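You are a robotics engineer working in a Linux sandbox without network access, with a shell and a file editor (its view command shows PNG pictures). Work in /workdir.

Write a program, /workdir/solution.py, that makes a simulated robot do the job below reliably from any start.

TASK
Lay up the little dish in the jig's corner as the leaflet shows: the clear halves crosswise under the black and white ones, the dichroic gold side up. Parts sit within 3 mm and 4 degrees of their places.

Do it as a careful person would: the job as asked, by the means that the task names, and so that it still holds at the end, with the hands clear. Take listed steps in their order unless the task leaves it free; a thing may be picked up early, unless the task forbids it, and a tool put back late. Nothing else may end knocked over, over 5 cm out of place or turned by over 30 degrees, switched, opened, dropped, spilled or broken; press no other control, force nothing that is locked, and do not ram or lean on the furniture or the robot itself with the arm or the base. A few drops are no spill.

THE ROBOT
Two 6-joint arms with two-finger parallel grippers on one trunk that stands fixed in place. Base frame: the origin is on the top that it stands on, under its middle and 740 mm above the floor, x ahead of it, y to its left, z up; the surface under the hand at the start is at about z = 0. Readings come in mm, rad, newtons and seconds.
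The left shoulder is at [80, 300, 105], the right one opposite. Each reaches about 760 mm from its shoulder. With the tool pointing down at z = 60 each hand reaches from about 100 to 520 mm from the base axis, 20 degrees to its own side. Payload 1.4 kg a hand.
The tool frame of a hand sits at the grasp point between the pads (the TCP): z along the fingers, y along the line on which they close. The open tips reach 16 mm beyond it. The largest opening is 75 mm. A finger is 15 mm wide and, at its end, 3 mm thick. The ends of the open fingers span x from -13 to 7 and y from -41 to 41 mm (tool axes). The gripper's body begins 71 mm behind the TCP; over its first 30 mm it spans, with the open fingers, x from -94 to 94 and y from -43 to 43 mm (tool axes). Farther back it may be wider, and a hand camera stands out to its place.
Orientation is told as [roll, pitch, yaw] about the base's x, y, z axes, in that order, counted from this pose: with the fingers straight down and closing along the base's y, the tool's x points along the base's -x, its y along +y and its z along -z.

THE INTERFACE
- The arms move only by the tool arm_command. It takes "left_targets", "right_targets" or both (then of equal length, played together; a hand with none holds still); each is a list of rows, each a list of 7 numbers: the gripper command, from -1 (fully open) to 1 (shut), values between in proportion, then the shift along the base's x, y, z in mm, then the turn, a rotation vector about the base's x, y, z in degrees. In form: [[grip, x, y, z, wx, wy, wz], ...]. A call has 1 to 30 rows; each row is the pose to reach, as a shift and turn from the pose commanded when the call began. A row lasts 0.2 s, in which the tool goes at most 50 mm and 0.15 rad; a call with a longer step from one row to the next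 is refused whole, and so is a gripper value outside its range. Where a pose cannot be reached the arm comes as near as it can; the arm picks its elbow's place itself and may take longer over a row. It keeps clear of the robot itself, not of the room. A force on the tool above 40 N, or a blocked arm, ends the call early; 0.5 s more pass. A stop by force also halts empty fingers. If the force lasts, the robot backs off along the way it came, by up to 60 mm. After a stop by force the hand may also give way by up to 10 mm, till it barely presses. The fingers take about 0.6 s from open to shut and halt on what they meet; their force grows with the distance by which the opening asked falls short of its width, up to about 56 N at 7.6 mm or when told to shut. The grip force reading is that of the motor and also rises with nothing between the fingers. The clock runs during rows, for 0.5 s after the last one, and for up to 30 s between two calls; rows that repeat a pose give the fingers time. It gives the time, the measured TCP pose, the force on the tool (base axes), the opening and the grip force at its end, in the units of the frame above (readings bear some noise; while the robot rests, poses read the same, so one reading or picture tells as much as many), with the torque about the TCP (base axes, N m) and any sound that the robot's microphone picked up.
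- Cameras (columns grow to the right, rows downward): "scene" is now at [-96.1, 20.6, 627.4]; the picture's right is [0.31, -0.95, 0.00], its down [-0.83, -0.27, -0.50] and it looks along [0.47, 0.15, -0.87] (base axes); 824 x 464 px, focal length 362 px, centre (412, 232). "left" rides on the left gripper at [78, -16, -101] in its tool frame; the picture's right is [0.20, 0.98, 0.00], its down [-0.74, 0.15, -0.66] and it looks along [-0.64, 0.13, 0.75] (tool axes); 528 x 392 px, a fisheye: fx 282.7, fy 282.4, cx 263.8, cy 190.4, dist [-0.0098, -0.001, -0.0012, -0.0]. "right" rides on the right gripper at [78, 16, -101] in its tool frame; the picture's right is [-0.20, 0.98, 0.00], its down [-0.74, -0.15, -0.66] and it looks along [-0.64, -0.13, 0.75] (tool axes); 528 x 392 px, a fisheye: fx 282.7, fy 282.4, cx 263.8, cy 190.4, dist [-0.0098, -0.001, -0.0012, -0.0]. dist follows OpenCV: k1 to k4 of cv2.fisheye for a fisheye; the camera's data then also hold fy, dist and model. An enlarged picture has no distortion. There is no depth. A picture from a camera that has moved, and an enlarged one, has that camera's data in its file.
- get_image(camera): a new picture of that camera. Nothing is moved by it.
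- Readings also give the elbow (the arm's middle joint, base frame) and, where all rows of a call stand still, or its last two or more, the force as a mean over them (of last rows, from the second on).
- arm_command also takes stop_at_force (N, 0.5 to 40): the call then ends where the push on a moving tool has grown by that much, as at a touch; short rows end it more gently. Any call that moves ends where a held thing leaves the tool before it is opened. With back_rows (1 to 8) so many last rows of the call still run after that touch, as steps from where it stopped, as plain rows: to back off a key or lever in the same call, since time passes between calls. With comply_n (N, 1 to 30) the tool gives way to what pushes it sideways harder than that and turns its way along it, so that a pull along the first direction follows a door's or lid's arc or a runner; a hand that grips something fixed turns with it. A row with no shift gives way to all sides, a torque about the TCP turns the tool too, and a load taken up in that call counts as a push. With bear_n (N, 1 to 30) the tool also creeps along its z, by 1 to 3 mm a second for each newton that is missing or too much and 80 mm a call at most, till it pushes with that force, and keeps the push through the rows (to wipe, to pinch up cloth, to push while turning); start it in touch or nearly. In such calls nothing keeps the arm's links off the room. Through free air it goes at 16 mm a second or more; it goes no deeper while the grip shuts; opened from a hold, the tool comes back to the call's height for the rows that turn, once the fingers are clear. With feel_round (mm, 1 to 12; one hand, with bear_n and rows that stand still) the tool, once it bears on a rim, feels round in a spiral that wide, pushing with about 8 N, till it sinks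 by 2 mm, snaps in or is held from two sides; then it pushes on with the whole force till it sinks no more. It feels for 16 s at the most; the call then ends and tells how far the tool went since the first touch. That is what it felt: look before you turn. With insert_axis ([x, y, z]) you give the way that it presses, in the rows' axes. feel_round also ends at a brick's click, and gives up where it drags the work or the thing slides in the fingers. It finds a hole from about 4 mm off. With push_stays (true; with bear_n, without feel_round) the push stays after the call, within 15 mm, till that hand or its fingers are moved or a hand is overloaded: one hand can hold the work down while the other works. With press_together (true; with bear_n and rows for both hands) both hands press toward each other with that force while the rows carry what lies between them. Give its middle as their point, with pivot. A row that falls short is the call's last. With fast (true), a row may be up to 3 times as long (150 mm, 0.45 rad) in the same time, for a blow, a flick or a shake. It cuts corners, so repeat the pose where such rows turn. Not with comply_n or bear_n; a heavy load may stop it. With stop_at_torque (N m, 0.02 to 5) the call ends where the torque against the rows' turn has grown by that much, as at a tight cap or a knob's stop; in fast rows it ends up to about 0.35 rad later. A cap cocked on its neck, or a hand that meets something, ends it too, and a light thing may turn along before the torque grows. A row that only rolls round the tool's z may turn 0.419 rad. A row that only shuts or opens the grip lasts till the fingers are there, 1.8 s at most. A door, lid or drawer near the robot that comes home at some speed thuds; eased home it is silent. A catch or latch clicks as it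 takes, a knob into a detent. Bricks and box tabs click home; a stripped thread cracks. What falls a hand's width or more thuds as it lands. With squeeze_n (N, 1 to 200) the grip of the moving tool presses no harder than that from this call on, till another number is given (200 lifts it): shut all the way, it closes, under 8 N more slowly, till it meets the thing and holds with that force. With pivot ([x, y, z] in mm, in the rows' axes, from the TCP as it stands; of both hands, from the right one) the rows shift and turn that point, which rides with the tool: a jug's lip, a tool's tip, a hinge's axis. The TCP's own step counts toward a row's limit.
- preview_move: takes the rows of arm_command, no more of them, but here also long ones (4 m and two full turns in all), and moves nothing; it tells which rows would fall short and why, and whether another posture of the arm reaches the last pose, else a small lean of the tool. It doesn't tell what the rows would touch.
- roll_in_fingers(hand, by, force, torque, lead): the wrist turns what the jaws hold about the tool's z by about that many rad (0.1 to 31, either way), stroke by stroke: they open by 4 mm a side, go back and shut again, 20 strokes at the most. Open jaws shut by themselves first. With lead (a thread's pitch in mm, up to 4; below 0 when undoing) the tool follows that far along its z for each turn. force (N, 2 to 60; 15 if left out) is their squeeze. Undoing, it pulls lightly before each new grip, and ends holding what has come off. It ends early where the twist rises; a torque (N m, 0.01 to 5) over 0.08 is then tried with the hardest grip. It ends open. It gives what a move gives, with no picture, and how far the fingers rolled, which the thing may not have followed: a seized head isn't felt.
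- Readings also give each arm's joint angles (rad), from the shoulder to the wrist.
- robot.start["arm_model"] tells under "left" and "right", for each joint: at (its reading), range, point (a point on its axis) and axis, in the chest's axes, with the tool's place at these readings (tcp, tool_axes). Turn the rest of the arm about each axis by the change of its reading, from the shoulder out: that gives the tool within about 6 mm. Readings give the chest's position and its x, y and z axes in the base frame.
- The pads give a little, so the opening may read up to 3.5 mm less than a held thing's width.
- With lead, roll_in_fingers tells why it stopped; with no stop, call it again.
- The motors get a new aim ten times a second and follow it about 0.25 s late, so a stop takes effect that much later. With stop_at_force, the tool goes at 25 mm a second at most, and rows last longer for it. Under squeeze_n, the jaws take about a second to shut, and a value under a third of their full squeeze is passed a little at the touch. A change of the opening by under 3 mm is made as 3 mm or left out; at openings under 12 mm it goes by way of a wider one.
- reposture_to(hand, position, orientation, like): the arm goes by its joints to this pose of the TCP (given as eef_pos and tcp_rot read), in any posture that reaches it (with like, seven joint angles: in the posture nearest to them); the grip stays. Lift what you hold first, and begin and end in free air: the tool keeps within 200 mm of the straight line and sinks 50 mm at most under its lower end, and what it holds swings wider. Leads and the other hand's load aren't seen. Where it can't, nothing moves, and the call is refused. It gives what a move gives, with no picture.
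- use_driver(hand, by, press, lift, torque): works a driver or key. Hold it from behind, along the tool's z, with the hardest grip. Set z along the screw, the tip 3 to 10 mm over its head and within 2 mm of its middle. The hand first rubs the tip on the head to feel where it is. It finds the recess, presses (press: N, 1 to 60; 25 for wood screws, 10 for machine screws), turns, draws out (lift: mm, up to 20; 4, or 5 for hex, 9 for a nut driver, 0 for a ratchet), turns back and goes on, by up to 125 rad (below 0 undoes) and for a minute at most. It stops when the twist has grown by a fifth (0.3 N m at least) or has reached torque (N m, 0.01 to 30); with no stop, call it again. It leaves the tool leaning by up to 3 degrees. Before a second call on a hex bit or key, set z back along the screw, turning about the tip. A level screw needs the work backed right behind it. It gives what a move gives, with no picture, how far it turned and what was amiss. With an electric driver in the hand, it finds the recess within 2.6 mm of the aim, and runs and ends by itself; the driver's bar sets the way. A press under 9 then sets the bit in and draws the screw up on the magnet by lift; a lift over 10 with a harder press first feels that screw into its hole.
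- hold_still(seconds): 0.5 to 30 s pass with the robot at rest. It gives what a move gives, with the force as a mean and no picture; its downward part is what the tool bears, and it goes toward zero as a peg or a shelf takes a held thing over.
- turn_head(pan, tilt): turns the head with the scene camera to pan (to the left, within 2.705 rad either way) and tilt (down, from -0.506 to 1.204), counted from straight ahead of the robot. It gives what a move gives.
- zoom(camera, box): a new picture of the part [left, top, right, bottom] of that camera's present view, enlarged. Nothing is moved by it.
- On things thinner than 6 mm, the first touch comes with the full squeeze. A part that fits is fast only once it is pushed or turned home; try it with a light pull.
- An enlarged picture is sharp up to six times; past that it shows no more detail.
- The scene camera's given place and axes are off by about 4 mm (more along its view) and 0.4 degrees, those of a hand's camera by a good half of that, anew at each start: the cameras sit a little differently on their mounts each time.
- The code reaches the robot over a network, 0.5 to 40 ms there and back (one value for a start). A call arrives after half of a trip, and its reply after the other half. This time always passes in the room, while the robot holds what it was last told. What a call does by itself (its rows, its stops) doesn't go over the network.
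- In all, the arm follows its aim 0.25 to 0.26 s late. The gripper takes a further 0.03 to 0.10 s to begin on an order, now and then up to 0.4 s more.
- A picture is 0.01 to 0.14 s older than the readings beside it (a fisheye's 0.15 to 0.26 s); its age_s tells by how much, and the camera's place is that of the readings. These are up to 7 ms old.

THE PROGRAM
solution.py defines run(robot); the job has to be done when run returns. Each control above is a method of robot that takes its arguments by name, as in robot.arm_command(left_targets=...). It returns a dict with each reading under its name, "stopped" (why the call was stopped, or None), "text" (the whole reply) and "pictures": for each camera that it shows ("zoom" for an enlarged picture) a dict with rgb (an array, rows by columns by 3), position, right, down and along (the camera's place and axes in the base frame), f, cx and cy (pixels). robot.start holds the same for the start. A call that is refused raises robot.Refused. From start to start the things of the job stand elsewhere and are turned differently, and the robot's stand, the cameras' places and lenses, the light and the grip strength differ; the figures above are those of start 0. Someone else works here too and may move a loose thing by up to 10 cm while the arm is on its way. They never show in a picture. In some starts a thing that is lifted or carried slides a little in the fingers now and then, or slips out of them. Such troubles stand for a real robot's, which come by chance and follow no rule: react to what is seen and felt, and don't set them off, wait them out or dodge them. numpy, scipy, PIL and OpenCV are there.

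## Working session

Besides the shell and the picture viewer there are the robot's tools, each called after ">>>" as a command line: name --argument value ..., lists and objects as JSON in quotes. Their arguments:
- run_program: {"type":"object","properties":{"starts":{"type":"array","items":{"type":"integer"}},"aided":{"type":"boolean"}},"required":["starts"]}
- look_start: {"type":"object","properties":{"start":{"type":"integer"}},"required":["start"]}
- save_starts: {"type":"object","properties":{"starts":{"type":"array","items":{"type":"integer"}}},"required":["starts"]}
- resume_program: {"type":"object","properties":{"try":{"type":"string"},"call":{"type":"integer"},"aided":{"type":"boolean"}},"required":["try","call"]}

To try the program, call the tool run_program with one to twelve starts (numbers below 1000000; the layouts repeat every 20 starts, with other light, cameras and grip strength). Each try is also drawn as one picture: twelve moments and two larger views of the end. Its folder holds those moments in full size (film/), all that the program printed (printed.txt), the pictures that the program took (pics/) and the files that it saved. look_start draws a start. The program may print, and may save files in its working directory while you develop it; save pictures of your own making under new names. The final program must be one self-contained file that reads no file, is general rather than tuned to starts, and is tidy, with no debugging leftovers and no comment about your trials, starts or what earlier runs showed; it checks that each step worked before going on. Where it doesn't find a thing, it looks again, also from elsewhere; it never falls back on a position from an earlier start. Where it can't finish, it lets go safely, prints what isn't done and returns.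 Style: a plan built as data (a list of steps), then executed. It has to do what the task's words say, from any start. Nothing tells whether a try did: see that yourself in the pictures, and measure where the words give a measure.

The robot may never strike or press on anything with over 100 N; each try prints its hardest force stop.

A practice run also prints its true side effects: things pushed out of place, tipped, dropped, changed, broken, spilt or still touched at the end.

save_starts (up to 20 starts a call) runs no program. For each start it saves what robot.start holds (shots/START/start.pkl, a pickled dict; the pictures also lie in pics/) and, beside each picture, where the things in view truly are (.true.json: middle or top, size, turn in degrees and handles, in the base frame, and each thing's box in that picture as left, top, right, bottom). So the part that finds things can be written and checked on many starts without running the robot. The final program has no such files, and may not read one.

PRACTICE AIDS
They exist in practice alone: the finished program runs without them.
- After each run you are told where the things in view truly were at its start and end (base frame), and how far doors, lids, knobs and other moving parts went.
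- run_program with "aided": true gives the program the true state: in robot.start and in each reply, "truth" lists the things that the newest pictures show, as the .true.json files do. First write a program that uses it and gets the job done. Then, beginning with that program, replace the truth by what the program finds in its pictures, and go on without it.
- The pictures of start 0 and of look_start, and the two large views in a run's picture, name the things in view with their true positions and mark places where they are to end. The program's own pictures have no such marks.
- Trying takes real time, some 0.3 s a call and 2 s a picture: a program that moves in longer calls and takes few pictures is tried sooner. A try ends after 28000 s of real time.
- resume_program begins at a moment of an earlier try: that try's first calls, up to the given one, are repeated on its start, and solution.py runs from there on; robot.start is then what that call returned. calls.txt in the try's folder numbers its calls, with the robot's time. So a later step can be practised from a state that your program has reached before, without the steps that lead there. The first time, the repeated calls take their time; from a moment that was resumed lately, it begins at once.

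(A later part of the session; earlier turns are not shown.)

```bash
cd /workdir && cat src/25_survey.py src/30_kinematics.py src/40_arm.py
```

```text
# ---------------------------------------------------------------- finding them with the head camera

TABLE_MIDDLE, TABLE_HALF, SURVEY_GRAIN = flat(300, 0, z=11), (260, 800), 2.0


def stuff_maps(rgb, seen):
    """How much each cell of a top view looks like table, wood, mat and paper."""
    blue = blueness(rgb)
    table, warm = ramp(blue, 0.04, 0.1) * seen, ramp(-blue, 0.035, 0.075) * seen
    level = rgb.sum(2) / np.median(rgb[table > 0.9].sum(1))
    return table, warm, (1 - table) * (1 - warm) * seen * ramp(-level, -0.95, -0.8), (1 - table) * seen * ramp(level, 0.95, 1.15)


def grid(half, grain, yaw):
    """The coordinates of a square kernel's cells in axes turned by yaw."""
    x, y = np.meshgrid(*[np.arange(-int(half / grain), int(half / grain) + 1) * grain] * 2)
    c, s = np.cos(np.radians(yaw)), np.sin(np.radians(yaw))
    return c * x + s * y, c * y - s * x


def mean_over(mask):
    return (mask / mask.sum()).astype(np.float32)


def correlate(image, kernel):
    return cv2.filter2D(image.astype(np.float32), -1, kernel.astype(np.float32), borderType=cv2.BORDER_CONSTANT)


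def jig_score(maps, yaw):
    table, warm, _, light = maps
    x, y = grid(135, SURVEY_GRAIN, yaw)
    d = np.maximum(abs(x), abs(y)) - 83.5
    board, paper, fence = mean_over(d < -1), mean_over((d < 0) & (x > -57) & (y < 57)), mean_over((d < 0) & ((x < -60) | (y > 60)))
    return (correlate(table, mean_over((d > 3) & (d < 12)) - 2 * board) + correlate(warm, 0.5 * paper - 0.3 * fence)
            + correlate(light, 0.5 * board))


def rest_score(maps, yaw):
    table, warm, dark, _ = maps
    x, y = grid(165, SURVEY_GRAIN, yaw)
    d = np.maximum(abs(x) - 135, abs(y) - 62)
    board = mean_over(d < -1)
    return (correlate(table, mean_over((d > 3) & (d < 12)) - 2 * board) + correlate(warm, mean_over((d < 0) & (d > -5)) - 0.5 * board)
            + correlate(dark, 0.5 * mean_over(d < -6)))


def peaks(scores, yaws, frame, grain, apart, count):
    """The best poses in a stack of score maps (one a yaw, centred on frame), with their scores."""
    best, found = scores.max(0), []
    for _ in range(count):
        row, column = np.unravel_index(best.argmax(), best.shape)
        x, y = (np.array([column, row]) - np.array(best.shape[::-1]) // 2) * grain
        found.append((frame @ flat(x, y, yaws[scores[:, row, column].argmax()]), best[row, column]))
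        cv2.circle(best, (int(column), int(row)), int(apart / grain), -99, -1)
    return found


def guess_fixtures(view):
    """Likely jigs and rests in a picture of the whole table, the best first."""
    maps = stuff_maps(*view.top_view(view.rgb, TABLE_MIDDLE, TABLE_HALF, SURVEY_GRAIN))
    ground, guesses = raised(TABLE_MIDDLE, -TABLE_MIDDLE[2, 3]), []
    for name, boxes, marks, score, yaws, count in (("jig", JIG_BOXES, JIG_MARKS, jig_score, range(0, 360, 5), 2),
                                                   ("rest", REST_BOXES, (), rest_score, range(0, 180, 4), 4)):
        scores = np.array([score(maps, yaw) for yaw in yaws])
        middle = flat(*np.add(*boxes[0][:2])[:2] / 2)
        guesses += [Fixture(name, boxes, where @ inverse(middle), marks)
                    for where, value in peaks(scores, yaws, ground, SURVEY_GRAIN, 110, count) if value > 0.7]
    return guesses


def zoom_on(robot, view, points):
    """An enlarged picture of the part of the head camera's view that holds these points."""
    px, size = view.pixels(points), np.array(view.free.shape[::-1])
    half = size / 2 * np.clip((np.ptp(px, axis=0) / size).max(), 1 / 6, 1)
    centre = np.clip((px.min(0) + px.max(0)) / 2, half, size - half)
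    return View(robot.zoom(camera="scene", box=[int(v) for v in (*(centre - half), *(centre + half))])["pictures"]["zoom"])


def find_fixtures(robot, view, known):
    """The further jigs and rests in the head camera's view whose edges bear a closer look."""
    found = list(known)
    for guess in guess_fixtures(view):
        alike = sum(other.name == guess.name for other in found)
        if alike == (1 if guess.name == "jig" else 2) or not all(40 < f.distance(guess.centre) < 700 for f in found):
            continue
        close = zoom_on(robot, view, carry(guess.pose, box_corners(*zip(guess.low[0] - 25, guess.high[0] + 25))))
        x, _, count, share = guess.match(close, lambda v: inverse(guess.pose @ flat(*v)) @ close.pose,
                                         spread(8, 8, 4), (16, 8, 5, 4, 3), slack=1.6)
        guess.pose = guess.pose @ flat(*x)
        note("fixture", name=guess.name, at=guess.centre[:2], yaw=yaw_of(guess.pose), x=x, count=count, share=share)  #DEV
        if count > 80 and share > 0.2:
            found.append(guess)
    return found[len(known):]


# ---------------------------------------------------------------- an arm's joints

TIP = pose(position=(1, 0, 16))  # the middle between the fingertips, in the tool frame
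TOOL_DOWN = np.diag([-1.0, 1.0, -1.0])
JOINTS = [0, 1, 3, 4, 5, 6]  # the readings that belong to real joints


def tip_reading(reply, side):
    rotation = Rotation.from_euler("xyz", reply[side + "_tcp_rot"]).as_matrix() @ TOOL_DOWN
    return pose(rotation, reply[side + "_eef_pos"]) @ TIP


class Linkage:
    """Forward and inverse kinematics of the fingertips, from the arm's model."""

    def __init__(self, start, side):
        model = start["arm_model"][side]
        chest = pose(np.array(start["chest axes"]).T, start["chest position"])
        self.home, self.limits = np.array(model["at"])[JOINTS], np.array(model["range"])[JOINTS]
        self.points = carry(chest, np.array(model["point"])[JOINTS])
        axes = np.array(model["axis"])[JOINTS] @ chest[:3, :3].T
        self.axes = axes / norm(axes)[:, None]
        self.tip = tip_reading(start, side)
        self.base = self.points[0] * [1, 1, 0]
        self.span = norm(self.points[2] - self.points[1]) + norm(self.points[3] - self.points[2])

    def forward(self, q):
        """The tips' pose, the Jacobian (mm and degrees a radian) and the joints' places."""
        T, axes, points = np.eye(4), [], []
        for axis, point, angle in zip(self.axes, self.points, q - self.home):
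            axes.append(T[:3, :3] @ axis)
            points.append(carry(T, point))
            R = turn(axis * angle)
            T = T @ pose(R, point - R @ point)
        T, axes, points = T @ self.tip, np.array(axes), np.array(points)
        return T, np.hstack([np.cross(axes, T[:3, 3] - points), np.degrees(axes)]).T, points

    def solve(self, goal, seed=None):
        """Joint angles for a pose of the tips (limits aside), or None."""
        if seed is None:
            seed = self.home.copy()
            out = goal[:3, 3] - self.base
            bearing = np.arctan2(out[1], out[0])
            roll = np.radians(wrap(yaw_of(goal) + 180 - np.degrees(bearing)))
            seed[[0, 5]] = bearing * np.sign(self.axes[0, 2]), roll * np.sign(self.axes[5, 2])
        q, weights = np.array(seed, float), np.array([1, 1, 1, 4, 4, 4])
        for _ in range(25):
            T, J, _ = self.forward(q)
            miss, J = gap(goal, T) * weights, J * weights[:, None]
            if norm(miss) < 0.02:
                return q
            step = np.linalg.solve(J.T @ J + 20 * np.eye(6), J.T @ miss)
            q = q + step * min(1, 0.4 / np.abs(step).max())
        return None

    def room(self, goal):
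        """How far (rad) the posture for a pose stays from the joints' limits and from a straight arm."""
        q = self.solve(goal)
        if q is None:
            return -1.0
        points = self.forward(q)[2]
        bend = 2 * np.arccos(min(1.0, norm(points[3] - points[1]) / self.span))
        return min((q - self.limits[:, 0]).min(), (self.limits[:, 1] - q).min(), (bend - 0.3) / 2)


# ---------------------------------------------------------------- an arm, steered by its own camera

FRICTION = np.radians([0.05, 0.14, 0.08, 0.06, 0.07, 0.06])  # how far each joint's aim is made to lead it
FINGER = [(0, (-5.3, 5.6), 2.8), (-18, (-21.2, 6.4), 5.4), (-71, (-71, 8), 24)]  # sections: z, x span, thickness
PAD_OVERHANG = 1.6  # the fingers touch this much before their seen ends do
PALM = box_corners((-95, 11), (-65, 65), (-82, -126))
LOST = spread([15] * 3, [4] * 3)  # the doubt about a pose that only the readings tell
TRAVEL_HEIGHT, PARK_BEARING = 48.0, 20.0


class Trouble(Exception):
    """A step didn't work."""


def finger(opening, side, sections):
    return np.vstack([box_corners(xs, (side * opening / 2, side * (opening / 2 + thickness)), (z - PAD_OVERHANG,))
                      for z, xs, thickness in sections])


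def pointing_down(x, y, z, yaw):
    """Fingertips at a place; at yaw 0 they close along y and the camera is on the robot's side."""
    return flat(x, y, yaw, z) @ pose(TOOL_DOWN)


class Arm:
    """Poses are those of the fingertips in the base frame: the readings, corrected by the last picture."""

    def __init__(self, robot, side):
        self.robot, self.side, self.linkage = robot, side, Linkage(robot.start, side)
        self.reply, self.joints, self.grip = robot.start, self.linkage.home, -1.0
        self.lead, self.bias, self.doubt = np.zeros(6), np.zeros(6), LOST
        self.mount = inverse(self.linkage.tip) @ View(robot.start["pictures"][side]).pose
        self.mount_known, self.landmark, self.parked, self.load = False, None, None, None
        self.strain = 0.0  # how much of the downward way asked for the hand hasn't gone

    @property
    def pose(self):
        return self.linkage.forward(self.joints + self.bias)[0]

    @property
    def opening(self):
        return self.reply[self.side + "_opening"]

    def _command(self, rows, **options):
        rows = [[float(v) for v in (self.grip, *row)] for row in rows]
        try:
            self.reply = self.robot.arm_command(**{self.side + "_targets": rows}, **options)
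        except self.robot.Refused as refusal:
            raise Trouble(f"a move was refused: {refusal}")
        joints = self.linkage.solve(tip_reading(self.reply, self.side), np.array(self.reply[self.side + "_joint angles"])[JOINTS])
        note("move", side=self.side, last=np.array(rows[-1]), n=len(rows), stopped=self.reply["stopped"], reply=self.reply)  #DEV
        self.joints = self.joints if joints is None else joints

    def follow(self, path):
        """Plays poses as rows, each joint's aim leading by its friction."""
        def aim(q, lead):
            return self.linkage.forward(q - self.bias + lead)[0] @ inverse(TIP)

        start, q, lead, rows = self.pose, self.joints + self.bias, self.lead, []
        origin = aim(q, lead)
        for goal in path:
            following = self.linkage.solve(goal, q)
            if following is None:
                raise Trouble("out of reach")
            lead = np.where(np.abs(following - q) > 7e-4, FRICTION * np.sign(following - q), lead)
            q = following
            rows.append(gap(aim(q, lead), origin))
        self._command(rows + rows[-1:])
        self.lead, way = lead, gap(self.pose, start)
        way = norm(way[:3]) + 2 * norm(way[3:])
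        self.doubt = self.doubt + spread([0.8 + 0.025 * way] * 3, [0.15 + 0.005 * way] * 3)
        self.strain += self.pose[2, 3] - path[-1][2, 3]
        if self.load and not self.holds(self.load.width):
            raise Trouble(f"the {self.load.piece.kind.name} slipped out of the fingers")
        if self.reply["stopped"]:
            raise Trouble(f"a move was stopped: {self.reply['stopped']}")

    def holds(self, width):
        return abs(self.opening - (width - 0.8)) < 2.5

    def _line(self, goal, stride):
        """Poses on a straight line to goal that keeps off the arm's base, the wrist turning as its joints can."""
        start, q = self.pose, self.joints + self.bias
        end = self.linkage.solve(goal)
        if end is None:
            raise Trouble("out of reach")
        n = int(np.ceil(max(norm(goal[:3, 3] - start[:3, 3]) / stride, np.abs(end - q).sum() / 0.16,
                            norm(gap(goal, start)[3:]) / 6, 0.5)))
        path = []
        for t in np.arange(1, n + 1) / n:
            T = self.linkage.forward(q + t * (end - q))[0]
            out = start[:3, 3] + t * (goal[:3, 3] - start[:3, 3]) - self.linkage.base
            out[:2] *= max(1, min(190, norm((T[:3, 3] - self.linkage.base)[:2])) / norm(out[:2]))
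            path.append(pose(T[:3, :3], self.linkage.base + out))
        return path

    def go(self, goal, within=1.0, tries=3, stride=20.0):
        """Moves straight to goal, then corrects by the readings."""
        self.parked = None
        for k in range(tries):
            miss = gap(goal, self.pose)
            if k and norm(miss[:3]) < within and norm(miss[3:]) < 0.7 * within:
                break
            path = self._line(goal, stride)
            while len(path) > 28:
                self.follow(path[:24])
                path = self._line(goal, stride)
            self.follow(path)

    def rise(self, height):
        if self.pose[2, 3] < height - 4:
            self.go(raised(self.pose, height - self.pose[2, 3]), tries=1, stride=12)

    def touch_down(self):
        """Lowers the fingertips till they rest lightly on what is under them."""
        for _ in range(5):
            if self.strain < 5:
                self.go(raised(self.pose, -3), tries=1)
        self.go(raised(self.pose, self.strain - 2.5), tries=1)

    def travel(self, goal):
        """Goes to goal, or to a safe height over it, by way of that height."""
        height = max(TRAVEL_HEIGHT, min(self.pose[2, 3], goal[2, 3]))
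        self.rise(height)
        self.go(raised(goal, max(0, height - goal[2, 3])), 3, 2)

    def park(self, bearing=PARK_BEARING):
        """Draws back, clear of the work and of the head camera's view; bearing counts outward."""
        if self.parked != bearing:
            self.rise(80)
            side = flat(*self.linkage.base[:2], bearing * np.sign(self.linkage.base[1]))
            self.go(side @ pointing_down(205, 0, 125, 0), tries=1, stride=30)
            self.parked = bearing

    def set_grip(self, opening, **options):
        self.grip = float(np.clip(1 - opening / 37.5, -1, 1))
        self._command(np.zeros((3, 6)), **options)

    def picture(self):
        """The hand camera's view, with the hand masked."""
        view = View(self.robot.get_image(camera=self.side)["pictures"][self.side])
        if not self.mount_known and self.opening > 70:
            self._find_mount(view)
        tips = self.pose
        view.pose = tips @ self.mount
        parts = [PALM] + [finger(self.opening, side, part) for side in (-1, 1) for part in (FINGER[:2], FINGER[1:])]
        return view.without(view.covered([carry(tips, part) for part in parts], 4))

    def _find_mount(self, view):
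        """Measures where the camera really sits, from the outline of the open fingers."""
        image, shift = blur(view.rgb[..., 2], 0.6), np.zeros(3)
        for reach in (16, 10, 5, 3, 2):
            sides = [outline(view, finger(self.opening, side, FINGER[:2]) + shift, self.mount, 1.2) for side in (-1, 1)]
            points, normals = (np.vstack(v) for v in zip(*sides))
            points, keep = points - shift, points[:, 2] - shift[2] > FINGER[1][0]
            found, ok = find_edges(image, view.pixels(points + shift, self.mount), normals, reach, 10)
            ok &= keep
            shift, misses, _ = robust_fit(lambda v: ((view.pixels(points + v, self.mount) - found) * normals).sum(1)[ok],
                                          spread(4, 4, 4), reach / 8, shift)
        share = (np.abs(misses) < 0.6).sum() / keep.sum()
        note("mount", side=self.side, shift=shift, share=share)  #DEV
        if share > 0.6:
            self.mount, self.mount_known = pose(position=-shift) @ self.mount, True

    def look(self, fixtures, cover):
        """Takes a picture and corrects the arm's pose by the first fixture that matches; cover holds bodies to ignore."""
        view, tips = self.picture(), self.pose
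        bare = view.without(view.covered(cover, 5))
        for fixture in fixtures:
            def match(prior, reaches):
                return fixture.match(bare, lambda v: inverse(fixture.pose) @ moved(tips, v) @ self.mount, prior, reaches)

            near = fixture is self.landmark and np.trace(self.doubt[:3, :3]) < 40
            step, doubt, count, share = match(self.doubt, (14, 8, 4, 3, 3)) if near else (None, None, 0, 0)
            if share < 0.7:
                wide = match(self.doubt + LOST * (near or fixture is not self.landmark), (40, 30, 20, 12, 6, 4, 3, 3))
                step, doubt, count, share = wide if wide[2] >= 1.08 * count else (step, doubt, count, share)
            q = self.linkage.solve(moved(tips, step), self.joints + self.bias)
            note("look", side=self.side, name=fixture.name, step=step, sd=np.sqrt(np.diag(doubt)), count=count, share=share, tips=moved(tips, step), mount=self.mount, fixture=fixture.pose, opening=self.opening, cover=cover)  #DEV
            if count > 50 and share > 0.3 and q is not None:
                self.bias, self.doubt, self.landmark = q - self.joints, doubt, fixture
                view.pose = self.pose @ self.mount
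                return view
        if fixtures[0].distance(tips[:3, 3]) < 0:  # over the bare table the readings and the touch will do
            raise Trouble(f"the {self.side} hand can't make out where it is")
        note("blind", side=self.side, tips=tips[:3, 3])  #DEV
        self.landmark, self.doubt = None, LOST
        return view
```

```bash
cd /workdir && cat src/50_pieces.py src/55_bench.py; cat dev/hook.py
```

```text
# ---------------------------------------------------------------- the pieces and how they look

NEUTRAL = np.array([1.30, 1.116, 0.69], np.float32)  # grey, in units of the blue table's colour
GRAIN = 0.7  # mm between the samples across a piece's edge
SLOPES = np.array(sorted(product(np.sinh(np.linspace(-2.4, 2.4, 41)) / 7, repeat=2), key=lambda s: np.hypot(*s)))


def slab(size, grow=0.0):
    """The corners of a box that stands on its frame's x-y plane."""
    x, y = size[0] / 2 + grow, size[1] / 2 + grow
    return box_corners((-x, x), (-y, y), (0, size[2]))


def footprint(length, width, spacing=5.0):
    """Points that cover a rectangle."""
    return box_corners(*(np.linspace(-v / 2, v / 2, int(v / spacing) + 2) for v in (length, width)), (0,))


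def tilt_of(T):
    return np.degrees(np.arccos(min(1.0, abs(T[2, 2]))))


def level_of(T, points):
    """The heights of a pose's x-y plane at points."""
    return T[2, 3] - (points[..., :2] - T[:2, 3]) @ T[:2, 2] / T[2, 2]


def height_map(blocks, points):
    """The height of the uppermost block at each point; the table is at zero."""
    heights = np.zeros(points.shape[:-1])
    for where, size in blocks:
        top = level_of(where, points) + size[2]
        local = carry(inverse(where), np.concatenate([points[..., :2], top[..., None]], -1))
        heights = np.maximum(heights, top * (np.abs(local[..., :2]) < np.array(size[:2]) / 2).all(-1))
    return heights


@dataclass(frozen=True)
class Kind:
    """A sort of piece. Its frame has the origin in the middle of the underside and x along its length."""
    name: str
    size: tuple
    stuff: str

    @property
    def is_half(self):
        return self.size[0] > 75

    @property
    def is_round(self):
        return self.stuff == "turquoise"

    @property
    def period(self):
        """After how many degrees of turn it looks the same."""
        return 45 if self.is_round else 90 if self.size[0] == self.size[1] else 180

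    @property
    def shape(self):
        """The corners of the part whose outline shows best."""
        radius, thickness = self.size[0] / 2, self.size[2]
        if self.is_round:  # a dome on a low foot
            rings = [(0, 0.9)] + [(2 + (thickness - 2) * np.sin(a), np.cos(a)) for a in np.linspace(0, 1.35, 6)]
            return np.array([p[:3] for z, share in rings for p in around((0, 0, z), radius * share, 16)])
        heights = {"black": (0, 1), "clear": (0.5,)}.get(self.stuff, (1,))
        return box_corners((-radius, radius), (-self.size[1] / 2, self.size[1] / 2), np.multiply(heights, thickness))

    @property
    def sole(self):
        """Points of the underside, but for a rim as wide as a measured place may be off."""
        return footprint(*np.subtract(self.size[:2], 7 if self.is_half else 4), 4)

    def ribs_under(self, T):
        """The ribs that bear it where it was laid out on a rest."""
        length, width, _ = self.size
        spots, size = (((-30, 30), (8, 30)) if self.is_half else ((-10, 10), (7, 16)) if length > 35
                       else ((0,), (length - 3, width - 3)))
        return [(flat(*T[:2, 3], yaw_of(T), MAT_TOP) @ flat(x, 0), (*size, RIB_TOP - MAT_TOP)) for x in spots]

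    def settled(self, blocks, x, y, yaw):
        """The pose in which it comes to rest on the blocks: the one that leaves its middle lowest."""
        whole = footprint(2, 2) if self.is_round else self.sole
        slopes, slope = SLOPES[:1] if self.is_round else SLOPES, np.zeros(2)
        for _ in range(2):
            points = whole / np.hypot(1, [*slope, 0])
            heights = (height_map(blocks, carry(flat(x, y, yaw), points)) - slopes @ points[:, :2].T).max(1).round(1)
            slope = slopes[heights.argmin()]
            if norm(slope) < 0.15:
                break
        return flat(x, y, yaw, heights.min()) @ pose(turn(np.arctan([slope[1], -slope[0], 0])))


def brightness(view):
    return np.log(blur(2 * view.rgb[..., 0] + view.rgb[..., 1], 0.6) + 15)


class Sight:
    """What a view shows of one kind of piece: an image that rises inward across the piece's outline."""

    def __init__(self, view, kind, fixtures, others=(), blank=None):
        self.kind, self.view, self.blank = kind, view, blank if kind.stuff == "clear" else None
        table = blueness(blur(view.rgb, 2)) > 0.07
        light = np.median(view.rgb[table], 0) * NEUTRAL if table.sum() > 200 else view.rgb.mean()
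        r, g, b = np.moveaxis(blur(view.rgb, 0.6) / light, 2, 0)
        grey, pale, gold, green = (r + g + b) / 3, np.minimum(r, b), (g - b) / (g + 0.15), (g - r) / (g + 0.15)
        # The image, its rise at the outline, half the samples that the rise takes, and where the stuff may be.
        self.image, self.rise, self.way, self.stuff = {
            "clear": (brightness(view), 0.03, 2, grey > 0),
            "black": (-np.log(grey + 0.05), 0.2, 3, grey < 0.56),
            "white": (np.log(pale + 0.05), 0.13, 3, (pale > 0.7) & (r < 1.12 * b)),
            "gold": (gold, 0.25, 2, gold > 0.38),
            "turquoise": (green, 0.2, 3, green > 0.26)}[kind.stuff]
        self.span = 8.0 if kind.stuff == "clear" else 4.0 if kind.is_half else 1.0  # mm along the edge to average
        self.ground = table | view.covered([carry(f.pose, box_corners(*zip(f.low[0], f.high[0]))) for f in fixtures], 5)
        if kind.is_half:
            self.stuff |= view.covered([other.body() for other in others if not other.kind.is_half], 2)
        if kind.stuff == "clear":
            self._leave_out_clutter(fixtures, others)
        else:
            self.view = view.without(view.covered([other.body() for other in others if other.kind.stuff == kind.stuff], 1))

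    def _leave_out_clutter(self, fixtures, others):
        """Clear glass is faint: takes away blank, a view of the empty jig, and masks all other edges."""
        view, blank = self.view, self.blank
        if blank:
            spots = view.on_level(view.rays(np.dstack(np.indices(view.free.shape)[::-1])), PAPER_TOP)
            self.image = self.image - sample(brightness(blank), blank.pixels(spots))
        scale = view.scale(min((f.centre for f in fixtures), key=lambda c: norm(c - view.pose[:3, 3])))
        kernel = np.ones((2 * int(scale) + 1,) * 2, np.uint8)
        steps = np.hypot(*np.gradient(blur(cv2.morphologyEx(self.image, cv2.MORPH_CLOSE, kernel), 0.4 * scale)))
        mask = cv2.dilate((steps * scale > 0.17).astype(np.uint8), kernel)
        rim = np.array(round_rectangle(*self.kind.shape[[0, -1]], self.kind.size[2] / 2))
        known = [(f.pose, f.edges if blank else np.vstack([f.edges, f.marks])) for f in fixtures]
        for where, edges in known + [(other.pose, rim) for other in others if other.kind == self.kind]:
            ends = np.stack([view.pixels(carry(where, edges[:, :3] + k * edges[:, 3:])) for k in (-1.5, 1.5)], 1)
            cv2.polylines(mask, list(np.clip(ends, -5000, 5000).round().astype(np.int32)), False, 1, int(3.5 * scale))
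        self.view = view.without((mask > 0) | view.covered([other.body() for other in others if other.kind != self.kind], 4))

    def _strength(self, v, way):
        """How much of an edge there is at each sample of rows that run inward; from one up it is beyond doubt."""
        def at(k):
            return np.roll(v, -k, 1)

        if self.kind.stuff != "clear":
            return (at(way) - at(-way)) / self.rise * np.sqrt(self.way / way)
        # Glass shows as a thin dark line or a slight, sharp step; a shadow's slope is neither.
        line = (at(2) + at(-2)) / 2 - v
        step = at(2) - at(-2) - np.maximum(at(5) - at(2), at(-2) - at(-5))
        return np.maximum(line, 0.7 * step) / self.rise

    def guesses(self, frame, radius, yaws):
        """Poses in the x-y plane of frame, within radius, whose sides have the most edges near them."""
        half = radius + np.hypot(*self.kind.size[:2]) / 2 + 6
        (image, seen), (stuff, _) = (self.view.top_view(v.astype(np.float32), frame, (half, half), GRAIN) for v in (self.image, self.stuff))
        layers, n = np.dstack([image, seen, stuff]).astype(np.float32), len(image)
        cells = [int(round(v / GRAIN)) for v in self.kind.size[:2]]
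        slack, span, scores = 2 if cells[1] > 20 else 1, int(self.span / GRAIN) * 2 + 1, []
        for yaw in yaws:
            M = cv2.getRotationMatrix2D((n // 2, n // 2), yaw, 1)
            image, seen, stuff = cv2.split(cv2.warpAffine(layers, M, (n, n)))
            total = 0
            for quarter in range(4):  # each side in turn, as the left one
                depth, length = cells[::-1] if quarter % 2 else cells
                free = cv2.blur(np.ascontiguousarray(np.rot90(seen, quarter)), (3, span)) > 0.7
                strength = self._strength(cv2.blur(np.ascontiguousarray(np.rot90(image, quarter)), (1, span)), self.way)
                votes = cv2.dilate(ramp(strength, 0.6, 1) * free, np.ones((1, 2 * slack + 1)))
                votes = cv2.blur(votes - 0.4 * free * (1 - votes), (1, length))
                total = total + np.rot90(np.roll(votes, depth // 2, 1), -quarter) * length / (2 * sum(cells))
            total = blur(total.astype(np.float32), slack) - 2 * ramp(cv2.blur((1 - stuff) * seen, tuple(cells)), 0.4, 0.9)
            scores.append(cv2.warpAffine(total, M, (n, n), flags=cv2.WARP_INVERSE_MAP | cv2.INTER_LINEAR))
        outside = np.hypot(*grid(half, GRAIN, 0)) > radius
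        return [T for T, score in peaks(np.array(scores) - 9 * outside, yaws, frame, GRAIN, 8, 4) if score > 0.05]

    def _within(self, T):
        """Pixels on the top of a piece at T."""
        px = self.view.pixels(carry(raised(T, 0.8 * self.kind.size[2]), 0.65 * footprint(*self.kind.size[:2], 3)))
        return px[self.view.shows(px)]

    def _across(self, T, reach, way):
        """Points of the outline at T, their inward normals, and pixels, edge strengths and visibility along those."""
        points, outward = outline(self.view, carry(T, self.kind.shape), spacing=2.5 if self.kind.is_half else 1.0)
        px, scale, n = self.view.pixels(points), self.view.scale(T[:3, 3]), int(reach / GRAIN) + 1
        offsets = np.arange(-n - 5, n + 6) * GRAIN * scale
        v = profiles(self.image, px, -outward, offsets, self.span * scale)
        within = self._within(T)
        if self.kind.stuff != "clear" and len(within):  # only a rise to the piece's own level is its edge
            level = np.median(sample(self.image, within[None]))
            level = np.clip(v[:, n + 5:].max(1, keepdims=True), level - 4 * self.rise, level)  # gloss makes it uneven
            v = np.clip(v, level - 2.5 * self.rise, level)
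        seen = profiles(self.view.free.astype(np.float32), px, -outward, offsets, self.span * scale) > 0.7
        seen &= self.view.shows(px)[:, None] | (np.abs(px - self.view.centre) < self.view.centre - 4).all(1)[:, None]
        seen &= np.roll(seen, 1, 1) & np.roll(seen, -1, 1)
        seen[:, :5] = seen[:, -5:] = False
        return points, px, -outward, offsets[5:-5], (self._strength(v, way) * seen)[:, 5:-5], seen[:, 5:-5]

    def fit(self, T, prior, reaches=(6, 4, 2.5, 1.5)):
        """The pose near T whose outline lies on the picture's edges; prior is the doubt about T in its own axes."""
        x = np.zeros(6)
        for reach in reaches:
            points, px, inward, offsets, strength, _ = self._across(T @ nudge(x), reach, 1)
            offset, _, height = strongest(np.minimum(strength, 1 + 0.2 * strength), offsets, offsets[-1])
            points, found, ok = carry(inverse(T @ nudge(x)), points), px + offset[:, None] * inward, height > 0.7
            x = robust_fit(lambda v: ((self.view.pixels(carry(T @ nudge(v), points)) - found) * inward).sum(1)[ok],
                           prior, offsets[-1] / 6, x, 3)[0]
        return T @ nudge(x)

    def votes(self, T):
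        """The shares of the outline that speak for and against a piece at T; the rest is hidden."""
        _, px, inward, offsets, strength, seen = self._across(T, 6, self.way)
        middle = len(offsets) // 2
        votes, seen = ramp(strength[:, middle - 1:middle + 2].max(1), 0.6, 1), seen[:, middle]
        for mask, spots in ((self.stuff, self._within(T)), (self.ground, (px + 1.3 * offsets[0] * inward)[seen])):
            if len(spots) and sample(mask.astype(np.float32), spots[None]).mean() < 0.45:
                return 0.0, 1.0
        return (votes * seen).mean(), ((1 - votes) * seen).mean()

    def fit_resting(self, blocks, T):
        """Like fit, for a piece that lies on the blocks about where T is."""
        for _ in range(2):
            resting = self.kind.settled(blocks, *T[:2, 3], yaw_of(T))
            resting[:2, 3] = self.view.on_level(T[:3, 3] - self.view.pose[:3, 3], resting[2, 3])[:2]
            lean = 0.2 + min(tilt_of(resting) / 5, 3)
            T = self.fit(resting, spread(5, 5, lean / 2, lean, lean, 0.01 if self.kind.is_round else 6))
            if norm(gap(T, resting)[:2]) < 1.5 or tilt_of(resting) < 1:
                break
        return T

    def find(self, blocks, near, radius, turns):
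        """Poses within radius and turns (degrees) of near in which the piece may lie, the likeliest first."""
        kind, starts, middle = self.kind, [], self.kind.shape[:, 2].mean()
        turns = 0 if kind.is_round else min(turns, kind.period / 2)
        for guess in self.guesses(flat(*near[:2, 3], yaw_of(near), near[2, 3] + middle), radius, np.arange(-turns, turns + 1, 3.0)):
            ray, heights = guess[:3, 3] - self.view.pose[:3, 3], range(27, -1, -3)
            options = [kind.settled(blocks, *self.view.on_level(ray, z + middle)[:2], yaw_of(guess)) for z in heights]
            options = [raised(T, z - T[2, 3]) for T, z in zip(options, heights) if abs(T[2, 3] - z) <= 2]
            if kind.is_half:  # a leaning one has another outline than the guess
                options.append(self.fit(raised(guess, -middle), spread(10, 10, 6, 20, 20, 8), (14, 10, 7, 5, 3)))
            for T in options:
                if all(norm(gap(T, other)) > 3.5 for other in starts):
                    starts.append(T)
        found = [self.fit_resting(blocks, T) for T in starts]
        return sorted(found, key=lambda T: np.dot(self.votes(T), (-1, 0.5)) - 0.002 * T[2, 3] + 0.005 * tilt_of(T))


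@dataclass(eq=False)
class Piece:
    kind: Kind
    pose: np.ndarray = None

    def body(self, grow=0.0):
        return carry(self.pose, slab(self.kind.size, grow))

    @property
    def block(self):
        return self.pose, self.kind.size

    def lies_on(self, other):
        points = carry(self.pose, self.kind.sole)
        under = height_map([other.block], points)
        return (under > 0).any() and np.median((points[:, 2] - under)[under > 0]) > -1.6


CLEAR, BLACK, WHITE = (Kind(stuff + " half", (100, 50, 3), stuff) for stuff in ("clear", "black", "white"))
BROAD, SLIM = Kind("broad bar", (42, 12, 3), "gold"), Kind("slim bar", (42, 6, 3), "gold")
OBLONG, SQUARE = Kind("oblong", (27, 21, 3), "gold"), Kind("square", (14, 14, 3), "gold")
PEBBLE = Kind("pebble", (16, 16, 9), "turquoise")
# ---------------------------------------------------------------- what is known of the table

class Bench:
    """The arms, the fixtures and the pieces, kept up to date by looking."""

    def __init__(self, robot, pieces):
        self.robot, self.pieces = robot, pieces
        self.arms = [Arm(robot, side) for side in ("left", "right")]
        self.fixtures, self.overview, self.blank, self.head_error = [], None, None, np.zeros(6)

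    @property
    def jig(self):
        return self.fixtures[0]

    def nearest(self, point):
        return sorted(self.fixtures, key=lambda fixture: fixture.distance(point))

    def others(self, piece):
        return [other for other in self.pieces if other is not piece and other.pose is not None]

    @property
    def fixed(self):
        return [block for fixture in self.fixtures for block in fixture.blocks()]

    def blocks(self, piece=None, bearing=False):
        """Everything but the piece itself; with bearing, also without what lies on it."""
        others = [other for other in self.others(piece) if not (bearing and piece.pose is not None and other.lies_on(piece))]
        return self.fixed + [other.block for other in others]

    def park(self, bearing=PARK_BEARING):
        for arm in self.arms:
            arm.park(bearing)

    def look(self, arm):
        """A hand camera's view, with the arm's pose corrected by it."""
        load = arm.load and arm.load.piece
        cover = [other.body(1) for other in self.others(load) if norm(other.pose[:3, 3] - arm.pose[:3, 3]) < 300]
        if load:
            cover.append(carry(arm.pose @ arm.load.held, slab(load.kind.size, 4)))
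        return arm.look(self.nearest(arm.pose[:3, 3])[:2], cover)

    def head_view(self, centre, half):
        self.park()
        view = zoom_on(self.robot, self.overview, centre + box_corners((-half, half), (-half, half), (0,)))
        view.pose = moved(view.pose, self.head_error)
        return view

    def hand_view(self, centre, half):
        """A view from the hand on that side, high enough to show about half to each side of centre."""
        arm = min(self.arms, key=lambda a: norm(a.linkage.base - centre))
        out = centre - arm.linkage.base
        bearing = flat(*arm.linkage.base[:2], np.degrees(np.arctan2(out[1], out[0])))
        self.arms[arm is self.arms[0]].park()
        arm.set_grip(75)
        arm.travel(bearing @ pointing_down(np.clip(norm(out[:2]), 200, 420), 0, half, 0))
        return self.look(arm)

    def jig_view(self):
        """A close view of the jig from the head, its camera's pose corrected by the jig's edges."""
        view = self.head_view(self.jig.centre, 100)
        bare = view.without(view.covered([piece.body(1) for piece in self.others(None)], 4))
        step, _, count, _ = self.jig.match(bare, lambda v: inverse(self.jig.pose) @ moved(view.pose, v),
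                                           spread([4] * 3, [0.4] * 3), (8, 4, 3, 3), slack=1.6)
        if count < 60:
            raise Trouble("the jig isn't where it was")
        centre, corrected = self.jig.centre, moved(view.pose, step)
        if self.blank is None or norm(view.pixels(centre, corrected) - view.pixels(centre)) > view.scale(centre):
            view.pose, self.head_error = corrected, self.head_error + step
        note("jig_view", step=step, count=count, pose=view.pose)  #DEV
        return view

    def survey(self):
        """Finds the jig and the rests, or finds them again; moves the arms and the head where some are hidden."""
        (pan, tilt), found, now, home = self.robot.start["head pan, tilt"], [], 0, None
        for swing, bearing in product((0, 0.4, -0.4, -0.8), (PARK_BEARING, -30, 55)):
            self.park(bearing)
            if swing != now:
                self.robot.turn_head(pan=pan + swing, tilt=tilt)
            now, view = swing, View(self.robot.get_image(camera="scene")["pictures"]["scene"])
            found += find_fixtures(self.robot, view, found)
            if home is None and any(fixture.name == "jig" for fixture in found):
                home, self.overview = swing, view
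            if len(found) == 3:
                break
        if home is None:
            raise Trouble("the jig can't be seen")
        if home != now:
            self.robot.turn_head(pan=pan + home, tilt=tilt)
        for fixture in sorted(found, key=lambda f: f.name):
            self._adopt(fixture)

    def _adopt(self, new):
        """Adds a fixture, or moves the known one, with what lies on it, to where it now is."""
        known = [f for f in self.fixtures if f.name == new.name and norm(f.centre - new.centre) < 130]
        if not known:
            self.fixtures.append(new)
            return
        old = min(known, key=lambda f: norm(f.centre - new.centre))
        turned = wrap(yaw_of(new.pose) - yaw_of(old.pose), 180)
        if norm(old.centre - new.centre) > 3 or abs(turned) > 1.5:
            change = flat(*new.pose[:2, 3], yaw_of(old.pose) + turned) @ inverse(old.pose)
            for piece in self.others(None):
                if old.distance(piece.pose[:3, 3]) < 0:
                    piece.pose = change @ piece.pose
            old.pose = change @ old.pose

    def take_stock(self):
        """Finds the pieces where they are laid out, and so the ribs under them."""
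        self.blank = self.jig_view()
        self.sweep(self.pieces, self._rest_views(self.head_view) + self._rest_views(self.hand_view), 0.15)
        for rest in self.fixtures[1:]:
            rest.ribs = [(inverse(rest.pose) @ where, size) for piece in self.others(None)
                         if rest.distance(piece.pose[:3, 3]) < 0 for where, size in piece.kind.ribs_under(piece.pose)]

    def sight(self, piece, view, blank=None):
        return Sight(view, piece.kind, self.fixtures, self.others(piece), blank)

    def confirm(self, piece, sight):
        """Whether the piece shows where it is thought to be; its pose is then measured anew."""
        T = sight.fit_resting(self.blocks(piece, True), piece.pose)
        pro, contra = sight.votes(T)
        if piece.kind == CLEAR:  # so little of it may show that the fit goes astray
            kept = sight.votes(piece.pose)
            if kept[0] - 2 * kept[1] + 0.05 > pro - 2 * contra or kept[1] < min(0.03, kept[0] - 0.05):
                T, (pro, contra) = piece.pose, kept
        note("confirm", name=piece.kind.name, pro=pro, contra=contra, d=gap(T, piece.pose), pose=T)  #DEV
        shows = pro > 0.05 and contra < (0.2 if piece.kind == CLEAR else 0.08) * pro
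        piece.pose = T if shows else piece.pose
        return shows

    def search(self, piece, sight, near, radius, turns=90, doubt=0.3):
        """Whether the piece shows within radius of near, with so much doubt at most; its pose is then set."""
        twins = [other.pose for other in self.others(piece) if other.kind == piece.kind]
        found = [T for T in sight.find(self.blocks(piece, True), near, radius, turns) if all(norm(gap(T, twin)[:2]) > 10 for twin in twins)]
        if not found:
            return False
        T, (pro, contra) = found[0], sight.votes(found[0])
        note("search", name=piece.kind.name, radius=radius, pro=pro, contra=contra, at=T[:3, 3], yaw=yaw_of(T), tilt=tilt_of(T), pose=T)  #DEV
        shows = pro > 0.42 and contra < (0.55 if piece.kind == CLEAR else doubt) * pro
        if sight.blank and abs(T[2, 3] - PAPER_TOP) < 1:  # in the corner, the fences and its twin hide most sides
            shows = shows or pro > max(0.07, 5 * contra)
        piece.pose = T if shows else piece.pose
        return shows

    def _rest_views(self, viewer):
        ends = [carry(rest.pose, (x, 0, RIB_TOP)) for rest in self.fixtures[1:] for x in (-62, 62)]
        return [(viewer, end, 90) for end in sorted(ends, key=lambda p: -abs(p[1]))]

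    def sweep(self, pieces, views, doubt=0.3):
        """Looks for pieces in one view (viewer, centre, half its width) after the other, till all are found."""
        missing = sorted(pieces, key=lambda piece: piece.kind == CLEAR)
        for viewer, centre, half in views:
            with suppress(Trouble):
                view = missing and viewer(centre, half)
                missing = [p for p in missing if not self.search(p, self.sight(p, view), pose(position=centre), half - 5, doubt=doubt)]
        for piece in missing:
            piece.pose = None

    def locate(self, piece):
        """Looks for a piece where it was last, then all over the table, with the head and with a hand."""
        last = (self.jig.centre if piece.pose is None else piece.pose[:3, 3]) * [1, 1, 0] + [0, 0, 14]
        spots = sorted(box_corners((190, 360, 500), range(-595, 596, 170), (14,)), key=lambda p: norm(p - last))
        tiles = [(self.head_view, spot, 130) for spot in spots]
        self.sweep([piece], [(self.head_view, last, 90), *tiles[:4], (self.hand_view, last, 110), *tiles[4:],
                             *self._rest_views(self.hand_view)])

    def inspect(self):
        """Looks at the jig and measures the pieces in it, the upper ones first."""
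        view = self.jig_view()
        for piece in sorted(self.others(None), key=lambda p: -p.pose[2, 3]):
            if self.jig.distance(piece.pose[:3, 3]) < 0:
                sight = self.sight(piece, view, self.blank)
                if piece.kind == CLEAR and any(other.lies_on(piece) for other in self.others(piece)):
                    if sight.votes(piece.pose)[1] < 0.2:  # too little of it shows to measure it
                        continue
                if not (self.confirm(piece, sight) or self.search(piece, sight, piece.pose, 110)):
                    self.locate(piece)

    def spots_on_rests(self, kind):
        """Places on the rests' mats with room for a piece."""
        spots = np.vstack([carry(rest.pose, footprint(220, 70, 10)) for rest in self.fixtures[1:]]) + [0, 0, MAT_TOP]
        area = spots[:, None] + footprint(*[np.hypot(*kind.size[:2]) + 12] * 2)
        return spots[np.abs(height_map(self.blocks(), area) - MAT_TOP).max(1) < 0.1]

    def spots_on_table(self, kind):
        """Places on the bare table near a fixture with room for a piece and the fingers."""
        self.park()
        view, grain = View(self.robot.get_image(camera="scene")["pictures"]["scene"]), 4.0
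        rgb, seen = view.top_view(view.rgb, flat(300, 0), (200, 500), grain)
        room = grain * cv2.distanceTransform(np.pad((blueness(rgb) > 0.07) & seen, 1).astype(np.uint8), cv2.DIST_L2, 5)[1:-1, 1:-1]
        cells = np.argwhere(room[::3, ::3] > np.hypot(*kind.size[:2]) / 2 + 20) * 3
        spots = np.column_stack([cells[:, ::-1] * grain + (100, -500), np.zeros(len(cells))])
        return spots[np.min([fixture.distance(spots) for fixture in self.fixtures], 0) < kind.size[0] / 2 + 60]
import pickle, time, traceback
NOTES=[];LINES=[];PICS=[0];QUIET={'move','look','truth'};SHOTS=[0]
np.set_printoptions(suppress=True,precision=1,linewidth=200)
def note(tag,**k):
    if 'reply' in k: k['reply']={a:b for a,b in k['reply'].items() if a not in('pictures','text','arm_model')}
    k['call']=PICS[0];k['shot']=SHOTS[0];NOTES.append((tag,k))
    if tag not in QUIET or k.get('stopped'):
        LINES.append(' '.join(map(str,(PICS[0],tag,*[f"{a}={b:.2f}" if isinstance(b,(float,np.floating)) else f"{a}={b}" for a,b in k.items() if a not in('shot','call','reply','cover') and not(isinstance(b,np.ndarray) and b.ndim>1)]))))
class Counting:
    def __init__(s,r): s.r=r;s.start=r.start;s.Refused=r.Refused;s.truth=[]
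    def __getattr__(s,n):
        f=getattr(s.r,n)
        def g(**k):
            out=f(**k);PICS[0]+=1;SHOTS[0]+=n in('get_image','zoom')
            if out.get('truth'): s.truth=out['truth'];NOTES.append(('truth',dict(call=PICS[0],shot=SHOTS[0],things=out['truth'])))
            return out
        return g
_run=run
def run(robot):
    try: _run(Counting(robot))
    except Exception: print(traceback.format_exc()[-500:])
    pickle.dump(NOTES,open('notes.pkl','wb'))
    open('notes.txt','w').write('\n'.join(LINES)+'\n')
```

>>> run_program --starts '[40,37,46,47]' --aided true

```text
start 40: the program ran to its end; ended at 619 s after 400 calls; force stops 0; side effects: none; picture: runs/017_start40/film.png
truly, at the start (base frame, mm): clear glass half middle [341.0, 563.0, 21.0], turned -87.0 degrees; clear glass half middle [345.0, 473.0, 21.0], turned -87.0 degrees; black glass half middle [349.0, 383.0, 21.0], turned -87.0 degrees; white glass half middle [175.0, 15.0, 21.0], turned -62.0 degrees; broad dichroic bar middle [240.0, -43.0, 21.0], turned -62.0 degrees; slim dichroic bar middle [187.0, -71.0, 21.0], turned -62.0 degrees; dichroic oblong middle [273.0, -105.0, 21.0], turned -62.0 degrees; little dichroic square middle [220.0, -133.0, 21.0], turned -62.0 degrees; turquoise frit pebble middle [299.0, -155.0, 23.0], turned -62.0 degrees; turquoise frit pebble middle [246.0, -183.0, 23.0], turned -62.0 degrees; ribbed sheet rest middle [345.0, 473.0, 10.0], turned -87.0 degrees; sealed aqua frit jar middle [630.0, -220.0, 48.0], turned -102.0 degrees; lay-up leaflet middle [626.0, 140.0, 133.0], turned -79.0 degrees; sealed ivory frit jar middle [660.0, -320.0, 48.0], turned -82.0 degrees; ribbed offcut rest middle [222.0, -73.0, 10.0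], turned -62.0 degrees
truly, at the end (base frame, mm): clear glass half middle [315.0, 200.0, 14.0], turned -180.0 degrees; clear glass half middle [365.0, 200.0, 14.0], turned 0.0 degrees; black glass half middle [340.0, 225.0, 17.0], turned -90.0 degrees; white glass half middle [340.0, 175.0, 17.0], turned 90.0 degrees; broad dichroic bar middle [376.0, 225.0, 20.0], turned -90.0 degrees; slim dichroic bar middle [302.0, 225.0, 20.0], turned -90.0 degrees; dichroic oblong middle [350.0, 225.0, 20.0], turned -90.0 degrees; little dichroic square middle [322.0, 227.0, 20.0], turned 180.0 degrees; turquoise frit pebble middle [365.0, 173.0, 22.0], turned -153.0 degrees; turquoise frit pebble middle [315.0, 176.0, 22.0], turned -61.0 degrees; ribbed sheet rest middle [345.0, 473.0, 10.0], turned -87.0 degrees; ribbed offcut rest middle [222.0, -73.0, 10.0], turned -62.0 degrees; sealed aqua frit jar middle [630.0, -220.0, 48.0], turned -102.0 degrees; sealed ivory frit jar middle [660.0, -320.0, 48.0], turned -82.0 degrees; lay-up leaflet middle [626.0, 140.0, 133.0], turned -79.0 degrees
Starting over with this step: the white half has moved.
The dish is laid up.

start 37: the program ran to its end; ended at 354 s after 195 calls; force stops 0; side effects: none; picture: runs/017_start37/film.png
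truly, at the start (base frame, mm): clear glass half middle [347.0, 519.0, 21.0], turned -74.0 degrees; clear glass half middle [372.0, 432.0, 21.0], turned -74.0 degrees; black glass half middle [398.0, 346.0, 21.0], turned -74.0 degrees; white glass half middle [259.0, -43.0, 21.0], turned -99.0 degrees; broad dichroic bar middle [276.0, -128.0, 21.0], turned -99.0 degrees; slim dichroic bar middle [217.0, -119.0, 21.0], turned -99.0 degrees; dichroic oblong middle [266.0, -197.0, 21.0], turned -99.0 degrees; little dichroic square middle [206.0, -188.0, 21.0], turned -99.0 degrees; turquoise frit pebble middle [257.0, -253.0, 23.0], turned -99.0 degrees; turquoise frit pebble middle [198.0, -244.0, 23.0], turned -99.0 degrees; ribbed sheet rest middle [372.0, 432.0, 10.0], turned -74.0 degrees; sealed aqua frit jar middle [630.0, -270.0, 48.0], turned -102.0 degrees; ribbed offcut rest middle [244.0, -141.0, 10.0], turned -99.0 degrees; lay-up leaflet middle [627.0, 180.0, 133.0], turned -83.0 degrees; sealed ivory frit jar middle [660.0, -370.0, 48.0], turned -82.0 degrees
truly, at the end (base frame, mm): clear glass half middle [347.0, 519.0, 21.0], turned -74.0 degrees; clear glass half middle [365.0, 150.0, 14.0], turned -180.0 degrees; black glass half middle [398.0, 346.0, 21.0], turned -74.0 degrees; white glass half middle [259.0, -43.0, 21.0], turned -99.0 degrees; broad dichroic bar middle [276.0, -128.0, 21.0], turned -99.0 degrees; slim dichroic bar middle [217.0, -119.0, 21.0], turned -99.0 degrees; dichroic oblong middle [266.0, -197.0, 21.0], turned -99.0 degrees; little dichroic square middle [206.0, -188.0, 21.0], turned -99.0 degrees; turquoise frit pebble middle [257.0, -253.0, 23.0], turned -99.0 degrees; turquoise frit pebble middle [198.0, -244.0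, 23.0], turned -99.0 degrees; ribbed sheet rest middle [372.0, 432.0, 10.0], turned -74.0 degrees; ribbed offcut rest middle [244.0, -141.0, 10.0], turned -99.0 degrees; sealed aqua frit jar middle [630.0, -270.0, 48.0], turned -102.0 degrees; lay-up leaflet middle [627.0, 180.0, 133.0], turned -83.0 degrees; sealed ivory frit jar middle [660.0, -370.0, 48.0], turned -82.0 degrees
Starting over with this step: the clear half isn't where it was.
Starting over with this step: the clear half isn't where it was.
Starting over with this step: there is no way to take the clear half.
Starting over with this step: there is no way to take the clear half.
Starting over with this step: there is no way to take the clear half.
Starting over with this step: there is no way to take the clear half.
Starting over with this step: there is no way to take the clear half.
Starting over with this step: there is no way to take the clear half.
Starting over with this step: there is no way to take the clear half.
Starting over with this step: there is no way to take the clear half.
Starting over with this step: there is no way to take the clear half.
Starting over with this step: there is no way to take the clear half.
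Not in place: clear half, black half, white half, broad bar, slim bar, oblong, square, pebble, pebble.

start 46: the program ran to its end; ended at 625 s after 437 calls; force stops 0; side effects: none; picture: runs/017_start46/film.png
truly, at the start (base frame, mm): clear glass half middle [237.0, 393.0, 21.0], turned -86.0 degrees; clear glass half middle [243.0, 303.0, 21.0], turned -86.0 degrees; black glass half middle [249.0, 213.0, 21.0], turned -86.0 degrees; white glass half middle [290.0, -153.0, 21.0], turned -71.0 degrees; broad dichroic bar middle [345.0, -221.0, 21.0], turned -71.0 degrees; slim dichroic bar middle [289.0, -241.0, 21.0], turned -71.0 degrees; dichroic oblong middle [368.0, -287.0, 21.0], turned -71.0 degrees; little dichroic square middle [312.0, -307.0, 21.0], turned -71.0 degrees; turquoise frit pebble middle [387.0, -340.0, 23.0], turned -71.0 degrees; turquoise frit pebble middle [330.0, -359.0, 23.0], turned -71.0 degrees; ribbed offcut rest middle [323.0, -248.0, 10.0], turned -71.0 degrees; lay-up leaflet middle [525.0, 164.0, 133.0], turned -86.0 degrees; ribbed sheet rest middle [243.0, 303.0, 10.0], turned -86.0 degrees; sealed aqua frit jar middle [580.0, -370.0, 48.0], turned -102.0 degrees; sealed ivory frit jar middle [610.0, -470.0, 48.0], turned -82.0 degrees
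truly, at the end (base frame, mm): clear glass half middle [265.0, 50.0, 14.0], turned -180.0 degrees; black glass half middle [290.0, 75.0, 17.0], turned -90.0 degrees; white glass half middle [290.0, 25.0, 17.0], turned -90.0 degrees; broad dichroic bar middle [327.0, 74.0, 20.0], turned 90.0 degrees; slim dichroic bar middle [251.0, 75.0, 20.0], turned 89.0 degrees; dichroic oblong middle [298.0, 77.0, 20.0], turned -90.0 degrees; little dichroic square middle [273.0, 75.0, 20.0], turned 180.0 degrees; turquoise frit pebble middle [315.0, 25.0, 22.0], turned -27.0 degrees; turquoise frit pebble middle [264.0, 25.0, 22.0], turned -117.0 degrees; ribbed sheet rest middle [243.0, 303.0, 10.0], turned -86.0 degrees; ribbed offcut rest middle [323.0, -248.0, 10.0], turned -71.0 degrees; sealed aqua frit jar middle [580.0, -370.0, 48.0], turned -102.0 degrees; lay-up leaflet middle [525.0, 164.0, 133.0], turned -86.0 degrees; sealed ivory frit jar middle [610.0, -470.0, 48.0], turned -82.0 degrees
The dish is laid up.

start 47: the program ran to its end; ended at 982 s after 705 calls; force stops 0; side effects: none; picture: runs/017_start47/film.png
truly, at the start (base frame, mm): clear glass half middle [227.0, 8.0, 21.0], turned -118.0 degrees; clear glass half middle [186.0, -72.0, 21.0], turned -118.0 degrees; black glass half middle [144.0, -151.0, 21.0], turned -118.0 degrees; white glass half middle [324.0, -437.0, 21.0], turned -109.0 degrees; broad dichroic bar middle [326.0, -525.0, 21.0], turned -109.0 degrees; slim dichroic bar middle [269.0, -505.0, 21.0], turned -109.0 degrees; dichroic oblong middle [303.0, -591.0, 21.0], turned -109.0 degrees; little dichroic square middle [246.0, -571.0, 21.0], turned -109.0 degrees; turquoise frit pebble middle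 [285.0, -644.0, 23.0], turned -109.0 degrees; turquoise frit pebble middle [228.0, -624.0, 23.0], turned -109.0 degrees; ribbed offcut rest middle [291.0, -532.0, 10.0], turned -109.0 degrees; ribbed sheet rest middle [186.0, -72.0, 10.0], turned -118.0 degrees
truly, at the end (base frame, mm): clear glass half middle [315.0, -200.0, 14.0], turned 0.0 degrees; clear glass half middle [365.0, -200.0, 14.0], turned 180.0 degrees; black glass half middle [340.0, -175.0, 17.0], turned 90.0 degrees; white glass half middle [340.0, -225.0, 17.0], turned -90.0 degrees; broad dichroic bar middle [375.0, -175.0, 20.0], turned -90.0 degrees; slim dichroic bar middle [302.0, -175.0, 20.0], turned -90.0 degrees; dichroic oblong middle [350.0, -176.0, 20.0], turned -90.0 degrees; little dichroic square middle [321.0, -175.0, 20.0], turned -90.0 degrees; turquoise frit pebble middle [314.0, -225.0, 22.0], turned -109.0 degrees; turquoise frit pebble middle [365.0, -226.0, 22.0], turned -64.0 degrees; ribbed offcut rest middle [291.0, -532.0, 10.0], turned -109.0 degrees; ribbed sheet rest middle [186.0, -72.0, 10.0], turned -118.0 degrees; lay-up leaflet middle [594.0, -148.0, 133.0], turned -100.0 degrees
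Starting over with this step: the clear half has moved.
Starting over with this step: the clear half has moved.
Starting over with this step: the clear half has moved.
Starting over with this step: the clear half has moved.
Starting over with this step: the broad bar slipped out of the fingers.
Starting over with this step: the oblong slipped out of the fingers.
The dish is laid up.
```

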